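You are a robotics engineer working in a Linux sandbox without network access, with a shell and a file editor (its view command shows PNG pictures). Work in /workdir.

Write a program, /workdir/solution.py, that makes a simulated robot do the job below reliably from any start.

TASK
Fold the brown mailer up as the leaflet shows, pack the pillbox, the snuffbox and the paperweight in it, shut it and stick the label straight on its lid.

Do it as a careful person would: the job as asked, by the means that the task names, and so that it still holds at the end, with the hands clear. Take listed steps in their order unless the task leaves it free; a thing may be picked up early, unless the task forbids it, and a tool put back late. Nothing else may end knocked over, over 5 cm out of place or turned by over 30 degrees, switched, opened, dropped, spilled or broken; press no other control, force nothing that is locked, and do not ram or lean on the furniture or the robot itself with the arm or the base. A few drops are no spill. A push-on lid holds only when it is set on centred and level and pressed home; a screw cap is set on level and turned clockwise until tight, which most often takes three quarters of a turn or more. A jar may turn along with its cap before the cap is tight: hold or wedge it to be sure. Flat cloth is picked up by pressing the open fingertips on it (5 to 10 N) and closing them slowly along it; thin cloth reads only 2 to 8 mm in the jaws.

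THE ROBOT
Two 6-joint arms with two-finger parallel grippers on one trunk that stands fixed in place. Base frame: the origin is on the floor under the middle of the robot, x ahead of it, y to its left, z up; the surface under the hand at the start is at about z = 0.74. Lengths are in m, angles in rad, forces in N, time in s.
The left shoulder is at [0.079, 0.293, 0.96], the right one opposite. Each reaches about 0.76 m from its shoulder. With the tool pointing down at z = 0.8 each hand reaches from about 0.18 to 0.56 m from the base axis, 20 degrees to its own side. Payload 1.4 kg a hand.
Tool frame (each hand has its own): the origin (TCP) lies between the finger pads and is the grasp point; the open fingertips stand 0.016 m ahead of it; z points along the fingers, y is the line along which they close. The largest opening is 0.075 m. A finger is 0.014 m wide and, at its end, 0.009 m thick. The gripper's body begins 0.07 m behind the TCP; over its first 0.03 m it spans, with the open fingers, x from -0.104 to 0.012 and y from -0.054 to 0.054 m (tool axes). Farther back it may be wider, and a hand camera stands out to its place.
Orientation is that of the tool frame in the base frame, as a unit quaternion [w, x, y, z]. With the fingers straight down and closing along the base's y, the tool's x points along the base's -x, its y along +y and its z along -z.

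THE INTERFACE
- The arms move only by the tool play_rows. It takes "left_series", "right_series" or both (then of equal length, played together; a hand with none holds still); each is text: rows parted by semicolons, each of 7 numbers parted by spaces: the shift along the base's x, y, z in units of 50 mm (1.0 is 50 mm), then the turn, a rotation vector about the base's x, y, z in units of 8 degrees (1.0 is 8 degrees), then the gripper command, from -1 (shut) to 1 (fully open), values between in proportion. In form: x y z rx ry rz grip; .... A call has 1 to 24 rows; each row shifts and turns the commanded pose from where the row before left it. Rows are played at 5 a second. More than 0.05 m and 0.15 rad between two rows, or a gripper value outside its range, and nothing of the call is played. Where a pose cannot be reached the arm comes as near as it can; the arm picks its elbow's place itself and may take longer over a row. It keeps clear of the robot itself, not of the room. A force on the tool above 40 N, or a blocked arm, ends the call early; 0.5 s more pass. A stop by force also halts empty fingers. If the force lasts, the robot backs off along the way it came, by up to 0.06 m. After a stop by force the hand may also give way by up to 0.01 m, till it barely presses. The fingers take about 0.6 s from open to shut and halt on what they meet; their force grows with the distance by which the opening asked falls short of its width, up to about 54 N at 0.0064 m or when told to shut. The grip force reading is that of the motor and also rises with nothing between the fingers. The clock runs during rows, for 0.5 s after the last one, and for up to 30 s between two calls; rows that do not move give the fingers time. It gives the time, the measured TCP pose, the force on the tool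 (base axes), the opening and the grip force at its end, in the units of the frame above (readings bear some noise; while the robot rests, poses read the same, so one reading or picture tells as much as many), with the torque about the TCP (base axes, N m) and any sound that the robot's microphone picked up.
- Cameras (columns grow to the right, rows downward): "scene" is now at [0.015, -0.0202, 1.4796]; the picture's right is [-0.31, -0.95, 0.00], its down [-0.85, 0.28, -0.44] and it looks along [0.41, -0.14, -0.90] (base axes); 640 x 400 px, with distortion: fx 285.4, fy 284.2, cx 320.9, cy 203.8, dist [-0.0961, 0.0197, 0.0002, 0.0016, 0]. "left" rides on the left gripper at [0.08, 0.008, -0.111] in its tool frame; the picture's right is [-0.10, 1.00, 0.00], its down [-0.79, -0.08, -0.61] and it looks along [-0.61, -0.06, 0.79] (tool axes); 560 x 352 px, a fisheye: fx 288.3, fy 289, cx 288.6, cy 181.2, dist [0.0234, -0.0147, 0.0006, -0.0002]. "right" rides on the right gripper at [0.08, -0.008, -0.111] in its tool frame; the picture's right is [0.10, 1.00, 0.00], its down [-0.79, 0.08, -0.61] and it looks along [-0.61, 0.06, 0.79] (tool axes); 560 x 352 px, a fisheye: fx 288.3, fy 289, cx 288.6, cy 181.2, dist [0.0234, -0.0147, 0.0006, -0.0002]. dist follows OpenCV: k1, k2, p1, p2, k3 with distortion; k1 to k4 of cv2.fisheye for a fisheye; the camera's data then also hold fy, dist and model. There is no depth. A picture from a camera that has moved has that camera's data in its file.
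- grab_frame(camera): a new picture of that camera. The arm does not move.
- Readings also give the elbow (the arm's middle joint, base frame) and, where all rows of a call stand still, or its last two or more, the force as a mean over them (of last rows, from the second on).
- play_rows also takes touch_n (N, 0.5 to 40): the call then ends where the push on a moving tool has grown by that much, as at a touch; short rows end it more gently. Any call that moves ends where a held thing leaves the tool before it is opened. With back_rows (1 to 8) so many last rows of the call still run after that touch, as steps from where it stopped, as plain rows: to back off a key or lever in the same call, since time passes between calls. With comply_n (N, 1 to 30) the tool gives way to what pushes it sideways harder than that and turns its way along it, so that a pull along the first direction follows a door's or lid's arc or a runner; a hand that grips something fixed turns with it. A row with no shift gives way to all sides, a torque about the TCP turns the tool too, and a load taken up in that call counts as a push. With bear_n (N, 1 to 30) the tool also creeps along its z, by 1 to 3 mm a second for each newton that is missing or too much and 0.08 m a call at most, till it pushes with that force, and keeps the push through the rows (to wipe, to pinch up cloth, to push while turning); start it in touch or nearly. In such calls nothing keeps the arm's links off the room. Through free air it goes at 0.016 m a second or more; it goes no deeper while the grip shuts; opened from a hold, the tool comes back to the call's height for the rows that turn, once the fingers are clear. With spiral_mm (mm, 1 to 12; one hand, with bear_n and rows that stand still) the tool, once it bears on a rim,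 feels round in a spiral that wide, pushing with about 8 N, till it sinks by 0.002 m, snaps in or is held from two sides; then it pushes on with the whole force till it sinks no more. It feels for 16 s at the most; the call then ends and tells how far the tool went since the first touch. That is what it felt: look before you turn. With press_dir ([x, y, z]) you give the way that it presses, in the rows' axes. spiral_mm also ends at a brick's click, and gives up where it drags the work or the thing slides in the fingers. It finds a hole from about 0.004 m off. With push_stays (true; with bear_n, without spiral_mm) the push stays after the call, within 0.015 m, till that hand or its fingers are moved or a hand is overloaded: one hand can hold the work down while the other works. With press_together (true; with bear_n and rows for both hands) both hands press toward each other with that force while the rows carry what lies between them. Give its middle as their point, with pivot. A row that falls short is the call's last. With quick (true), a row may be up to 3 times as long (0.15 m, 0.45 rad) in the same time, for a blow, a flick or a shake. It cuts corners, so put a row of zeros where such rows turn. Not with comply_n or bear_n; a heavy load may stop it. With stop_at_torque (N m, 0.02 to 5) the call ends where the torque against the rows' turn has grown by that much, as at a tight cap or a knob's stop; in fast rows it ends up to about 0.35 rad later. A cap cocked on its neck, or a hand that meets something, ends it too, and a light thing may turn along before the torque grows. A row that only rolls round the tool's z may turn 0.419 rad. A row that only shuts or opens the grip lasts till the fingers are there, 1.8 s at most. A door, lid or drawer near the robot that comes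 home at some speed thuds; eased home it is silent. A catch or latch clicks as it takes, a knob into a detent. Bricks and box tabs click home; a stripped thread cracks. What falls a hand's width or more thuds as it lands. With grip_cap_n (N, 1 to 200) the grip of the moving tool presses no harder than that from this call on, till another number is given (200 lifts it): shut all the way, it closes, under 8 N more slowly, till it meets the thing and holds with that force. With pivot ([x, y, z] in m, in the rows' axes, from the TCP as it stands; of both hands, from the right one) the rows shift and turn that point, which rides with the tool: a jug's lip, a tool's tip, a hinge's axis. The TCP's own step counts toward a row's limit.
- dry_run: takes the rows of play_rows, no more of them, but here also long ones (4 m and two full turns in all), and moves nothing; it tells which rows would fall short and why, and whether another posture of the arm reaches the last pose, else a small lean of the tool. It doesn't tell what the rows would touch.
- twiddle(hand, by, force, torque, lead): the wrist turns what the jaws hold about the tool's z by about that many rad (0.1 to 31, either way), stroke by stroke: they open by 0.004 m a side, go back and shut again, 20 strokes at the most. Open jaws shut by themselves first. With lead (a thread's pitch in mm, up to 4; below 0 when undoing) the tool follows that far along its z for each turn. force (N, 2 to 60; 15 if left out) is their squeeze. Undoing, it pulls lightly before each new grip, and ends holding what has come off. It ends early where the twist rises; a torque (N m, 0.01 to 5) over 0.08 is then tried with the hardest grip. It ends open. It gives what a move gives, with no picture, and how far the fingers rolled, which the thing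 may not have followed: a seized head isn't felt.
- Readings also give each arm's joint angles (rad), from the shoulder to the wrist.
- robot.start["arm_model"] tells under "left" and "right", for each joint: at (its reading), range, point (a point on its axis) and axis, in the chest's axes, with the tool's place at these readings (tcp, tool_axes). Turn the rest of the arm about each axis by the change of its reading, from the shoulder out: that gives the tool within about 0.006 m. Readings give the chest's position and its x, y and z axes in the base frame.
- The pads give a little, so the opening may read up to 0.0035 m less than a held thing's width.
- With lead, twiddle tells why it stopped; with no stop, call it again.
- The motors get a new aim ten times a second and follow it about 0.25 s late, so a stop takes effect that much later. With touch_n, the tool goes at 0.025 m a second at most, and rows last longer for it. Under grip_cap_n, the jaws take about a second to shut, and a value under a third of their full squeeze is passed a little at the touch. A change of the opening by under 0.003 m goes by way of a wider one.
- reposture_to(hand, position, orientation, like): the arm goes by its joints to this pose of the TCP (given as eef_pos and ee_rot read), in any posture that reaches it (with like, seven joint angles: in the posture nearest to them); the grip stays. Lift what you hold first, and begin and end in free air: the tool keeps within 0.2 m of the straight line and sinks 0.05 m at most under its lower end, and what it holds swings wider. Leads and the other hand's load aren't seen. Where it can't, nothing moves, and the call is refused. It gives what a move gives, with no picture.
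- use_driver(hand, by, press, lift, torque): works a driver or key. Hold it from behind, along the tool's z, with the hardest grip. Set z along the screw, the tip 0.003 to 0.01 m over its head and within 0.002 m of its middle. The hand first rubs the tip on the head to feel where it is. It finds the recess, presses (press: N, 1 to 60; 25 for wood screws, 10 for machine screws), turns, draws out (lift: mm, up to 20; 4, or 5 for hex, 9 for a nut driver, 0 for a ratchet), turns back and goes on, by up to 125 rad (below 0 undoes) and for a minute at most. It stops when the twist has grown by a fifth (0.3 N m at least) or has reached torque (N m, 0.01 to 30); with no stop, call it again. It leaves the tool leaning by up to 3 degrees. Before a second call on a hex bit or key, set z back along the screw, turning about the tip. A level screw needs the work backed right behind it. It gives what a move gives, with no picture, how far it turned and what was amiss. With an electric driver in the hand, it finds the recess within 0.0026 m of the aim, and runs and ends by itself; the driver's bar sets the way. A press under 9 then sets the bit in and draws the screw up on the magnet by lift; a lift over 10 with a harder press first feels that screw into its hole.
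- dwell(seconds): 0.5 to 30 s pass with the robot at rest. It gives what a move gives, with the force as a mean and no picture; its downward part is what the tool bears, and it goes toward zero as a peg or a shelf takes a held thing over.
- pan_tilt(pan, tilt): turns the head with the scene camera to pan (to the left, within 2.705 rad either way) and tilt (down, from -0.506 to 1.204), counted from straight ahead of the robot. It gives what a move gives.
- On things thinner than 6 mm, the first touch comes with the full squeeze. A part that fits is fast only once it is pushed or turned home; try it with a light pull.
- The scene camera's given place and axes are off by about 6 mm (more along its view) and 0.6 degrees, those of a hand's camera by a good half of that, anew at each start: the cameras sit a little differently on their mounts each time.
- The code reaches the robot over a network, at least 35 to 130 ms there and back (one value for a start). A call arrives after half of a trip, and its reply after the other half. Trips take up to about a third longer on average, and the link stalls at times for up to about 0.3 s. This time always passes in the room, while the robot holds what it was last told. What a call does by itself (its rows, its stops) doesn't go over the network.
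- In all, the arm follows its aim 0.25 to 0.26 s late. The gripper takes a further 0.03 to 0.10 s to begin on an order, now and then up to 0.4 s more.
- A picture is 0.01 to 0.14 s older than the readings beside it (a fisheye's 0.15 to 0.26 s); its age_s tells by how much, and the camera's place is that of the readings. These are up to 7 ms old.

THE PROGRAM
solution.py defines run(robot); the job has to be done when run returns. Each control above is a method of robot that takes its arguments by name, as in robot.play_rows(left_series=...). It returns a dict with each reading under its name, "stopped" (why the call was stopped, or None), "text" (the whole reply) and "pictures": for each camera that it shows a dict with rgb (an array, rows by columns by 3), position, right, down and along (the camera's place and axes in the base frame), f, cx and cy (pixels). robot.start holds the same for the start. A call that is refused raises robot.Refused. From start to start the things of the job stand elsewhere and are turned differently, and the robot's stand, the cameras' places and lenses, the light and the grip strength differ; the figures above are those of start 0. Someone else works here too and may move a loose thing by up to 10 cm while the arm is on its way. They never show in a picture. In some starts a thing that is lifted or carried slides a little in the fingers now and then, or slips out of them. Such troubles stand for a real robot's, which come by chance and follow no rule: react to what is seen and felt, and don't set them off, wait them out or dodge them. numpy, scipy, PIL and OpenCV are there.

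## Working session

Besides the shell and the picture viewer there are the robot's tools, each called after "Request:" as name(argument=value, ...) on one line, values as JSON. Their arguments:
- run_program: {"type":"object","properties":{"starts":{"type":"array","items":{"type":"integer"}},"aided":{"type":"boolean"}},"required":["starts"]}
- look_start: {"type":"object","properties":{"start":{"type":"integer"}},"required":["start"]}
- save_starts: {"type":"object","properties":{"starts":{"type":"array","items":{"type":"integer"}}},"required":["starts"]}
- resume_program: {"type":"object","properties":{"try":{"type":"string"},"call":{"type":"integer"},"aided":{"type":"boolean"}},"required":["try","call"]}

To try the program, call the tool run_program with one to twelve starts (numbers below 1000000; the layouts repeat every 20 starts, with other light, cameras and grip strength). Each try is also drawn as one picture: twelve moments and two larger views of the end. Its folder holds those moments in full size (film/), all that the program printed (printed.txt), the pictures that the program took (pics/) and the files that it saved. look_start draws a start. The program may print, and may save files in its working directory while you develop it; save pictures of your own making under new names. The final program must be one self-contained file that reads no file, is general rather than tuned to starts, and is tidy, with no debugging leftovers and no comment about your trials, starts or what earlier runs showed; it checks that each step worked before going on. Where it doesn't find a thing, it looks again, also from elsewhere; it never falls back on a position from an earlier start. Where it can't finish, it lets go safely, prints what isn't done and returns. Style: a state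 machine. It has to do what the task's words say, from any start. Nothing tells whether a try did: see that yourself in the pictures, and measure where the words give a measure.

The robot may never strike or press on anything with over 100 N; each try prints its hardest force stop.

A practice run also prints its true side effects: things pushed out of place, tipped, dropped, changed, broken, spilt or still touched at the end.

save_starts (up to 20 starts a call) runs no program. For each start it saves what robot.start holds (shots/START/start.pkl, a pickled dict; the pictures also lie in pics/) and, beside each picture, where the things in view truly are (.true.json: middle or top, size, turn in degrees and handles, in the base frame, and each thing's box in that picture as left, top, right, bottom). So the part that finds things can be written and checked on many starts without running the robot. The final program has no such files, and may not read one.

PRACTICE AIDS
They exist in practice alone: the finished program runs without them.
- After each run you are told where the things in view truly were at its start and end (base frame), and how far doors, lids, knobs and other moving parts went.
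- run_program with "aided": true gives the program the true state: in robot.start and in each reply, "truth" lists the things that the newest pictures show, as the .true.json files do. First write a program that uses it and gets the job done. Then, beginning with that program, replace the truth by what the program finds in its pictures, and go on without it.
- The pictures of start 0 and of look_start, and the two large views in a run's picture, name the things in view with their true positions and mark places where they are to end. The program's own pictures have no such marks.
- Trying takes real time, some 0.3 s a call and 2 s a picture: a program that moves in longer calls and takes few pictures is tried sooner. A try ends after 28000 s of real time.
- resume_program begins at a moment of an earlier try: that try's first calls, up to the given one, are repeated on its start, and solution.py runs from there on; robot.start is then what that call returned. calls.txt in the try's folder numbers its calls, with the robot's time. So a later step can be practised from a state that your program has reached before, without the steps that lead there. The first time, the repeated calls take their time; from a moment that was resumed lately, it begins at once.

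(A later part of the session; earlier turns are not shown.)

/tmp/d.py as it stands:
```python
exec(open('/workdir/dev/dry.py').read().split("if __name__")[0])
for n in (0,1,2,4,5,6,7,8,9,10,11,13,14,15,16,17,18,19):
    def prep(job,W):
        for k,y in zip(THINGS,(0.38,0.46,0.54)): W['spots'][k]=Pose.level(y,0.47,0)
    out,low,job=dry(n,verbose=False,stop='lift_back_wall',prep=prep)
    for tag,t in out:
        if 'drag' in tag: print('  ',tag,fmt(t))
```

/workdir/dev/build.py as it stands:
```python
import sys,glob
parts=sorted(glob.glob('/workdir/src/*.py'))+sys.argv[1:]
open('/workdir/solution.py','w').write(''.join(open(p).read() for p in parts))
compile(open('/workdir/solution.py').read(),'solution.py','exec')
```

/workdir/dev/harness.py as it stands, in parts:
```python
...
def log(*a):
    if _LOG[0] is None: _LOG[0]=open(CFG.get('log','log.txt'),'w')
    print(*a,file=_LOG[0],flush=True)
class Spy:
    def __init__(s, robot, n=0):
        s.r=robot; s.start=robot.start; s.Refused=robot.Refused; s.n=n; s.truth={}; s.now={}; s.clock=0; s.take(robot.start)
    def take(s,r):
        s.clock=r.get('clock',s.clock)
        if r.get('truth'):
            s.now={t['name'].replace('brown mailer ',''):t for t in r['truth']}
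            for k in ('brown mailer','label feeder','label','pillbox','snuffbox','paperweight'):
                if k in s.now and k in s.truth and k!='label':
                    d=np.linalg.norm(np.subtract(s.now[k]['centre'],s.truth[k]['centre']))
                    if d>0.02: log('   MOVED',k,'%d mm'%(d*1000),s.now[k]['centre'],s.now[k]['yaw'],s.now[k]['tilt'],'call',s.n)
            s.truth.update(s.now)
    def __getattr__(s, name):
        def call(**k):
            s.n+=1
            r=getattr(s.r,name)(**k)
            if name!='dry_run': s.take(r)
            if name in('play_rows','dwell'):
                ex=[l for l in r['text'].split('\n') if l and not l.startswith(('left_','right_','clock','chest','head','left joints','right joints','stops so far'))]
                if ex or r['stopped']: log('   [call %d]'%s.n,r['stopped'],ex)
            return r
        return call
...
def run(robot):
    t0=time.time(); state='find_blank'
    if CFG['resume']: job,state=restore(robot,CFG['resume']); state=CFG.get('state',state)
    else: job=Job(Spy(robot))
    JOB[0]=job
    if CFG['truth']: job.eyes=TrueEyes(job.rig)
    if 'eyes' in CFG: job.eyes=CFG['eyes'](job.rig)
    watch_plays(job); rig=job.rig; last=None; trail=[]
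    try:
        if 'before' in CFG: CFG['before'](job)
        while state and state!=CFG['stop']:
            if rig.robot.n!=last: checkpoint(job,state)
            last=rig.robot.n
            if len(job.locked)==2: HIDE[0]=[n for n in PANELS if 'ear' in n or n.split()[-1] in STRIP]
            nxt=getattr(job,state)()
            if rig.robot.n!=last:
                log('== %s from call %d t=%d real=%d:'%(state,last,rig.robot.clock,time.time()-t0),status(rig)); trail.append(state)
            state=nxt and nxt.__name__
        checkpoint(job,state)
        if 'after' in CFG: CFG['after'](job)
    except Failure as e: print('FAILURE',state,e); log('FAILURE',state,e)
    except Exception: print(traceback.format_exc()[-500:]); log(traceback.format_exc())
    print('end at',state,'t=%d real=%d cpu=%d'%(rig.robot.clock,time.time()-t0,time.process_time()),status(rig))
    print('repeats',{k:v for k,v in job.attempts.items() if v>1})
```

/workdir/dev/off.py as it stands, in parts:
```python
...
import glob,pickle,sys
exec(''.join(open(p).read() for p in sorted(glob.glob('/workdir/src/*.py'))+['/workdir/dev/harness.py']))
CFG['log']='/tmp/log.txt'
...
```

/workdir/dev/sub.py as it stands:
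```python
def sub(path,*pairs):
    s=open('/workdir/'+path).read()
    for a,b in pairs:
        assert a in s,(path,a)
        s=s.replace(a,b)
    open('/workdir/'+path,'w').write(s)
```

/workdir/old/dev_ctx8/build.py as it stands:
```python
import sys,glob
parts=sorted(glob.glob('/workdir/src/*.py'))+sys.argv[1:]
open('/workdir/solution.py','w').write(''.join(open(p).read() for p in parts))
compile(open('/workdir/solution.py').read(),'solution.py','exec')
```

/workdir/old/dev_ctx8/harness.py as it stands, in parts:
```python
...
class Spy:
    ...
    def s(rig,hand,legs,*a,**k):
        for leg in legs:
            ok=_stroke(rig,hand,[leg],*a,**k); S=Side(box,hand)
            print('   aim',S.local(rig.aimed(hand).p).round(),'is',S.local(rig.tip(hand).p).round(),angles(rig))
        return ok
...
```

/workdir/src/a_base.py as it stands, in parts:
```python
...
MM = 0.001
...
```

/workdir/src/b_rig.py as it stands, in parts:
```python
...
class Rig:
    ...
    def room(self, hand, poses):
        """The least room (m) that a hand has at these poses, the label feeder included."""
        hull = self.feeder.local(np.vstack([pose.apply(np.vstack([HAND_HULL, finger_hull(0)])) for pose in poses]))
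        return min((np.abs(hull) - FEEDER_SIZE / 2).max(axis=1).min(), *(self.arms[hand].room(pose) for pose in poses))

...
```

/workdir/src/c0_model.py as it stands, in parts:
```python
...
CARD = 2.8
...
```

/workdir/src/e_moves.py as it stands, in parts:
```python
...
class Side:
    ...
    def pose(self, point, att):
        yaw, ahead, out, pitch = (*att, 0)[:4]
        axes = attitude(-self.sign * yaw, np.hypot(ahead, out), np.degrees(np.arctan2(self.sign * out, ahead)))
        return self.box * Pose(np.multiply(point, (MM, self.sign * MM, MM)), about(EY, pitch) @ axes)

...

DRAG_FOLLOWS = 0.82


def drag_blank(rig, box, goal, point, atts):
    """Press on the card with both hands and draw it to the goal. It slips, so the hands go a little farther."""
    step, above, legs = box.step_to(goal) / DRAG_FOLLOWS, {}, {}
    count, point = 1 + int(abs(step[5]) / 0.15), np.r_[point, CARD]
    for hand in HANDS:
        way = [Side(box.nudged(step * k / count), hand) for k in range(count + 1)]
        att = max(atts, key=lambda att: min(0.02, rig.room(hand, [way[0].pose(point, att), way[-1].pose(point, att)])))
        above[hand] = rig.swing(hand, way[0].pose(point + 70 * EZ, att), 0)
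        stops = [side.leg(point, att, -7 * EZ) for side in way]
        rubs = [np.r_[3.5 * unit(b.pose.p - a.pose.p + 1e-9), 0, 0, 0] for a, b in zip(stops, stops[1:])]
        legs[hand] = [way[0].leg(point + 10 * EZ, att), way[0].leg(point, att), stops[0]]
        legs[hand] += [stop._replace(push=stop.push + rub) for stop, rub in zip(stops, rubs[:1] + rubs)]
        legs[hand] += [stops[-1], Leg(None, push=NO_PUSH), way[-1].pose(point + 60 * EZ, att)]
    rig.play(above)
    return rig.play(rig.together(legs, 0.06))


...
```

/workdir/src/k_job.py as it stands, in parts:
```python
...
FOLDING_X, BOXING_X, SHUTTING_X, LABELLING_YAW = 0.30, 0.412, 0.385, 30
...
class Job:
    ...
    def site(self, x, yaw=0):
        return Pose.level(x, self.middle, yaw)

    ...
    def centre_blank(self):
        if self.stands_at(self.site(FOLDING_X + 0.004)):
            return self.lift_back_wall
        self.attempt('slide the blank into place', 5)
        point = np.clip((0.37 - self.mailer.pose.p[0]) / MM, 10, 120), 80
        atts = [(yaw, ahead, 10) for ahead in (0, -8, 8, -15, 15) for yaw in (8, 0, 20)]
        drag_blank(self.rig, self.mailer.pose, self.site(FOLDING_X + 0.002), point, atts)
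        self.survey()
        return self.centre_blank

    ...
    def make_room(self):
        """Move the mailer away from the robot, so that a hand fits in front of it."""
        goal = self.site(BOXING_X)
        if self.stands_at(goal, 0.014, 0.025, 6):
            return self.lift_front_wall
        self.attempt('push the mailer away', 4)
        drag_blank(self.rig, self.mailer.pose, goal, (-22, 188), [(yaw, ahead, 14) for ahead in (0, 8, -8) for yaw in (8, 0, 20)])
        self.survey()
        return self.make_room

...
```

```bash
cd /workdir; python3 - <<'E'
import sys; sys.path.insert(0,'dev')
from sub import sub
sub('src/e_moves.py',("def drag_blank(rig, box, goal, point, atts):","def drag_blank(rig, box, goal, holds):"),
("""draw it to the goal. It slips, so the hands go a little farther.\"\"\"""","""draw it to the goal. It slips, so the hands go a little farther.

    Each hand takes the first of the holds, each a point and an attitude, that leaves it room.
    \"\"\""""),
("""    count, point = 1 + int(abs(step[5]) / 0.15), np.r_[point, CARD]
""","""    count = 1 + int(abs(step[5]) / 0.15)
"""),
("""        att = max(atts, key=lambda att: min(0.02, rig.room(hand, [way[0].pose(point, att), way[-1].pose(point, att)])))
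""","""        point, att = max(holds, key=lambda hold: min(0.04, rig.room(hand, [way[0].pose(*hold), way[-1].pose(*hold)])))
"""))
sub('src/k_job.py',("""        point = np.clip((0.37 - self.mailer.pose.p[0]) / MM, 10, 120), 80
        atts = [(yaw, ahead, 10) for ahead in (0, -8, 8, -15, 15) for yaw in (8, 0, 20)]
        drag_blank(self.rig, self.mailer.pose, self.site(FOLDING_X + 0.002), point, atts)
""","""        drag_blank(self.rig, self.mailer.pose, self.site(FOLDING_X + 0.002), FLAT_HOLDS)
"""),("(-22, 188), [(yaw, ahead, 14) for ahead in (0, 8, -8) for yaw in (8, 0, 20)])","STRIP_HOLDS)"))
sub('src/e_moves.py',("DRAG_FOLLOWS = 0.82\n","""DRAG_FOLLOWS = 0.82
FLAT_HOLDS = [((u, 80, CARD), (8, ahead, 10)) for ahead in (0, -10, 10) for u in (80, 115, 45, 15)]
STRIP_HOLDS = [((-22, 188, CARD), (yaw, ahead, 14)) for ahead in (0, 8, -8) for yaw in (8, 20)]
"""))
E
sed -i 's/for n in (0,1,2,4,5,6,7,8,9,10,11,13,14,15,16,17,18,19)/for n in (1,2,3,7,9,11,12,14,15,18)/' /tmp/d.py; python3 /tmp/d.py 2>&1 | cut -c1-170; cat src/i_things.py src/j_label.py
```

```text
layout 1 middle 0.139 None
layout 2 middle 0.000 None
layout 3 middle 0.000 None
layout 7 middle 0.024 None
layout 9 middle 0.132 None
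layout 11 middle 0.000 None
   centre_blank/drag_blank:17 l.block 9(cam)
layout 12 middle 0.122 None
layout 14 middle 0.120 None
layout 15 middle 0.000 None
layout 18 middle 0.000 None


# ---------------------------------------------------------- things to pack

Thing = namedtuple('Thing', 'width length height place lean')
THINGS = {'pillbox': Thing(40, 40, 22, (8, -43), 35),
          'paperweight': Thing(38, 38, 23, (8, 43), 35),
          'snuffbox': Thing(34, 50, 22, (-12, 0), 29)}
GRASP_HEIGHT, SPARE_OPENING = 11 * MM, 26 * MM

Grasp = namedtuple('Grasp', 'yaw lean width')


def inside(spot, box):
    u, v, _ = box.local(spot) / MM
    return abs(u) < 42 and abs(v) < 82


def in_the_way(spot, middle):
    """Whether a thing stands where the left hand works on a mailer that lies at this y."""
    return spot[1] - middle < (0.375 if spot[0] < 0.37 else 0.305)


def grasp_pose(spot, grasp):
    """The tip pose that has a thing standing on this spot between the left hand's pads."""
    return Pose(spot + GRASP_HEIGHT * EZ, attitude(grasp.yaw, grasp.lean, grasp.yaw + 180)) * Pose((0, 0, 6 * MM))


def clearance(pose, gap, spots):
    """How far the hand stays from things standing on these spots."""
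    points = pose.apply(np.vstack([finger_hull(gap), HAND_HULL]))
    return min((np.maximum(np.linalg.norm((points - spot)[:, :2], axis=1) - 0.028, points[:, 2] - spot[2] - 0.026).min() for spot in spots), default=1.0)


def grasp_room(rig, spot, grasp, others):
    pose = grasp_pose(spot, grasp)
    room = min(rig.room('left', [pose, pose.shifted(0.036 * EZ)]), 1.5 * clearance(pose, grasp.width + SPARE_OPENING, others), 0.022)
    return room - 0.00003 * abs(grasp.yaw + 15) - 0.00004 * abs(grasp.lean - 30)


def choose_grasp(rig, name, spot, others, packing):
    """The most roomy grasp of a thing, or None. For packing, it has to suit the thing's place in the box."""
    thing = THINGS[name]
    if thing.width == thing.length:
        ways = [(yaw, thing.width) for yaw in range(-105, 61, 15)]
    else:
        ways = [(wrap(spot.yaw + 90 * k), thing.width if k % 2 else thing.length) for k in range(4) if k % 2 or not packing]
    grasps = [Grasp(yaw, lean, width * MM) for yaw, width in ways for lean in ([thing.lean] if packing else [30, 15, 0, -15, 38, 45])]
    room, grasp = max((grasp_room(rig, spot.p, grasp, others) - 0.2 * (grasp.width - thing.width * MM), grasp) for grasp in grasps)
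    return grasp if room > (0.008 if packing else -0.015) else None


def choose_aside(rig, name, grasp, middle, others):
    """Where to set a thing down so that it is out of the way and stands as packing needs it."""
    thing, best = THINGS[name], (-np.inf, None)
    yaws = (-15, -50, -90, 20) if thing.width == thing.length else (-15, -40, 10) if grasp.width < 0.04 else (-90, -70, 60)
    for rank, (y, x) in enumerate((y, x) for y in (0.325, 0.395) for x in (0.47, 0.395, 0.545, 0.43, 0.51)):
        spot = np.array([x, middle + y, TABLE_Z])
        for yaw in yaws if all(np.linalg.norm(spot - other) > 0.068 for other in others) else ():
            room = grasp_room(rig, spot, grasp._replace(yaw=yaw), others) - 0.001 * rank
            if room > best[0]:
                best = room, grasp_pose(spot, grasp._replace(yaw=yaw))
    return best[1]


def pick(rig, spot, grasp):
    """Grasp a thing from just above it and lift it a little. Tells whether it is in the hand."""
    pose = grasp_pose(spot, grasp)
    above = Leg(pose.shifted(0.035 * EZ), min(grasp.width + SPARE_OPENING, OPENING))
    if rig.move('left', [above, pose], 0.07):
        rig.grip('left', 0)
        if holds(rig, grasp) and rig.move('left', [pose.shifted(0.036 * EZ)], 0.06, carrying=True) and holds(rig, grasp):
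            return True
    rig.grip('left', above.gap)
    rig.move('left', [above])
    return False


def holds(rig, grasp):
    return abs(rig.opening('left') + 0.0015 - grasp.width) < 0.004


def carry(rig, grasp, way):
    """Carry the held thing along the way, let it go at the end and draw the hand up. Tells whether it got there."""
    if not (rig.move('left', way[:-1], 0.12, carrying=True) and holds(rig, grasp)):
        return False
    rig.move('left', way[-1:], 0.05, carrying=True)
    rig.grip('left', grasp.width + 0.006)
    rig.move('left', way[-2:-1])
    return True


def pack(rig, name, grasp, box):
    """Carry the held thing over the left wall to its place in the box."""
    grasp = grasp._replace(yaw=box.yaw)
    goal = grasp_pose(box.apply(np.r_[THINGS[name].place, CARD] * MM), grasp)
    beside = grasp_pose(box.apply((-0.02, 0.17, 0.072)), grasp)
    packed = carry(rig, grasp, [beside, goal.shifted(box.R @ (-0.004, 0, 0.069)), goal])
    rig.move('left', [beside.shifted(0.03 * EZ)], 0.15)
    return packed


# ---------------------------------------------------------------- the label

LABEL_LENGTH, LABEL_WIDTH, LABEL_Z, LABEL_DEPTH, OVERHANG = 75, 50, TABLE_Z + 75 * MM, 8, 24
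LABEL_PLACE = np.array([2, -26, LID_HEIGHT + CARD / 2])
LAY_PITCH = 55
LAY = [(24.5, 50), (24.5, 41), (18, 30), (14, 20), (12.3, 13), (11.5, 8.5)]

Hold = namedtuple('Hold', 'roll slant pitch')


def label_pose(place, hold, along, up):
    """The tip pose for the right hand with the near end of a label between its jaws; `along` counts from that end."""
    axes = about(EY, -hold.pitch) @ attitude(hold.roll, hold.slant, 90)
    return place * Pose(np.array([along - LABEL_LENGTH / 2, 0, up]) * MM, axes)


def label_place(box):
    return box * Pose(LABEL_PLACE * MM)


def scoop(label, hold):
    """Legs that bring the lower finger under the label's free end, and lift that end while the jaws shut."""
    finger, jaws = np.array([sind(hold.pitch), -cosd(hold.pitch)]), np.array([cosd(hold.pitch), sind(hold.pitch)])
    wide, bend = max(20, (7 - LABEL_DEPTH * finger[1]) / jaws[1]), 0.66 * (90 - hold.pitch)
    touch = LABEL_DEPTH * finger
    tips = [((-5, 30), wide + 6), ((-5, touch[1] - 4), wide + 6), (touch - (0, 4), wide + 6)]
    tips += [(touch + OVERHANG * np.array([1 - cosd(bend * share), sind(bend * share)]), wide * (1 - share)) for share in (0, 0.5, 1)]
    return [Leg(label_pose(label, hold, *(tip + gap / 2 * jaws)), gap * MM) for tip, gap in tips]


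def choose_hold(rig, label, box):
    """The flattest way to hold the label that leaves room, both on the feeder and over the lid."""
    arm, best = rig.arms['right'], (-0.012, None)
    for roll in (-90, 90):
        for slant in range(-30, 31, 15):
            laying = Hold(roll, slant, LAY_PITCH)
            laid = min(arm.room(label_pose(label_place(box), laying, *key)) for key in (LAY[-1], (-25, 14), (8, 70)))
            for pitch in (55, 45, 35, 25) if laid > best[0] else ():
                hold = laying._replace(pitch=pitch)
                poses = [leg.pose for leg in scoop(label, hold)[1:3]] + [label_pose(label, hold, 25, 90)]
                score = min(laid, 0.016, *map(arm.room, poses)) - 0.00008 * abs(slant) - 0.0005 * (LAY_PITCH - pitch) - 0.002 * (roll > 0)
                if score > best[0]:
                    best = score, hold
    return best[1]


def take_label(rig, label, hold):
    """Pinch the label's free end and peel it off the feeder."""
    legs = scoop(label, hold)
    rows = rig.swing('right', legs[0].pose.shifted(0.03 * EZ), legs[0].gap)
    rig.play({'right': rows + rig.line('right', legs[:3], 0.04, after=rows[-1])})
    rig.move('right', legs[3:], 0.008)
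    rig.grip('right', 0)
    rig.move('right', [label_pose(label, hold, *key) for key in ((17, 27), (25, 55), (25, 90))], 0.04)


def label_spot(along, aside=0):
    """A point over the label's place, in the left side's terms."""
    return LABEL_PLACE + (along - LABEL_LENGTH / 2, aside, 1)


def lay_label(rig, box, hold):
    """Set the label's far end on the lid, lay the rest down, pin it with the other hand and draw the jaws off it."""
    place, left, att = label_place(box), Side(box, 'left'), (75, 20, 36)

    def leg(along, up, gap=0):
        return Leg(label_pose(place, hold._replace(pitch=LAY_PITCH), along, up), gap * MM)

    rig.move('right', [leg(*key) for key in LAY], 0.03)
    hold_down(rig, left, label_spot(66), att, 8, 0, 50)
    rig.move('left', [left.leg(label_spot(64) + 9 * EZ, att), left.leg(label_spot(47) + 10 * EZ, att), left.leg(label_spot(47), att, -10 * EZ)], 0.05)
    rig.move('right', [leg(12.5, 11.5, 8)], 0.01)
    rig.grip('right', 0.008)
    rig.move('right', [leg(-12, 11.5, 8)], 0.02)
    rig.move('right', [leg(-25, 14, 8), leg(-25, 50, 8)], 0.04)
    rig.play({'left': let_up(rig, 'left', 0.04 * EZ)})


def press_label(rig, box):
    """Dab the whole label down, from the part that sticks towards its ends."""
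    left, att, legs = Side(box, 'left'), tilted(20, 12), []
    for gap, stops in ((3, (42, 30, 18, 6, 56, 69)), (29, (69, 56, 43, 30, 18, 6))):
        for along in stops:
            over = left.leg(label_spot(along) + 9 * EZ, att, gap=gap)
            legs += [over, left.leg(label_spot(along), att, -8 * EZ), over]
    rows = rig.swing('left', legs[0].pose.shifted(0.04 * EZ), legs[0].gap)
    rig.play({'left': rows + rig.line('left', legs + [legs[-1].pose.shifted(0.06 * EZ)], 0.04, after=rows[-1])})
```

```bash
cd /workdir; python3 - <<'E'
import sys; sys.path.insert(0,'dev')
from sub import sub
sub('dev/harness.py',("            r=getattr(s.r,name)(**k)\n","            t0=time.time(); r=getattr(s.r,name)(**k); SPENT[name]+=time.time()-t0; CALLS[name]+=1\n"),
("class Spy:","SPENT,CALLS=Counter(),Counter()\nclass Spy:"),
("    print('repeats',","    log('spent',{k:(CALLS[k],round(v)) for k,v in SPENT.items()})\n    print('repeats',"))
E
python3 dev/build.py dev/harness.py; (for i in $(seq 1 30); do sleep 60; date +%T; top -b -n1 | head -14 | tail -12 | cut -c1-100; done > /tmp/top.txt 2>&1 &) ; df -h /workdir | tail -1
```

```text
/dev/vda        252G  2.0G   80G   3% /
```

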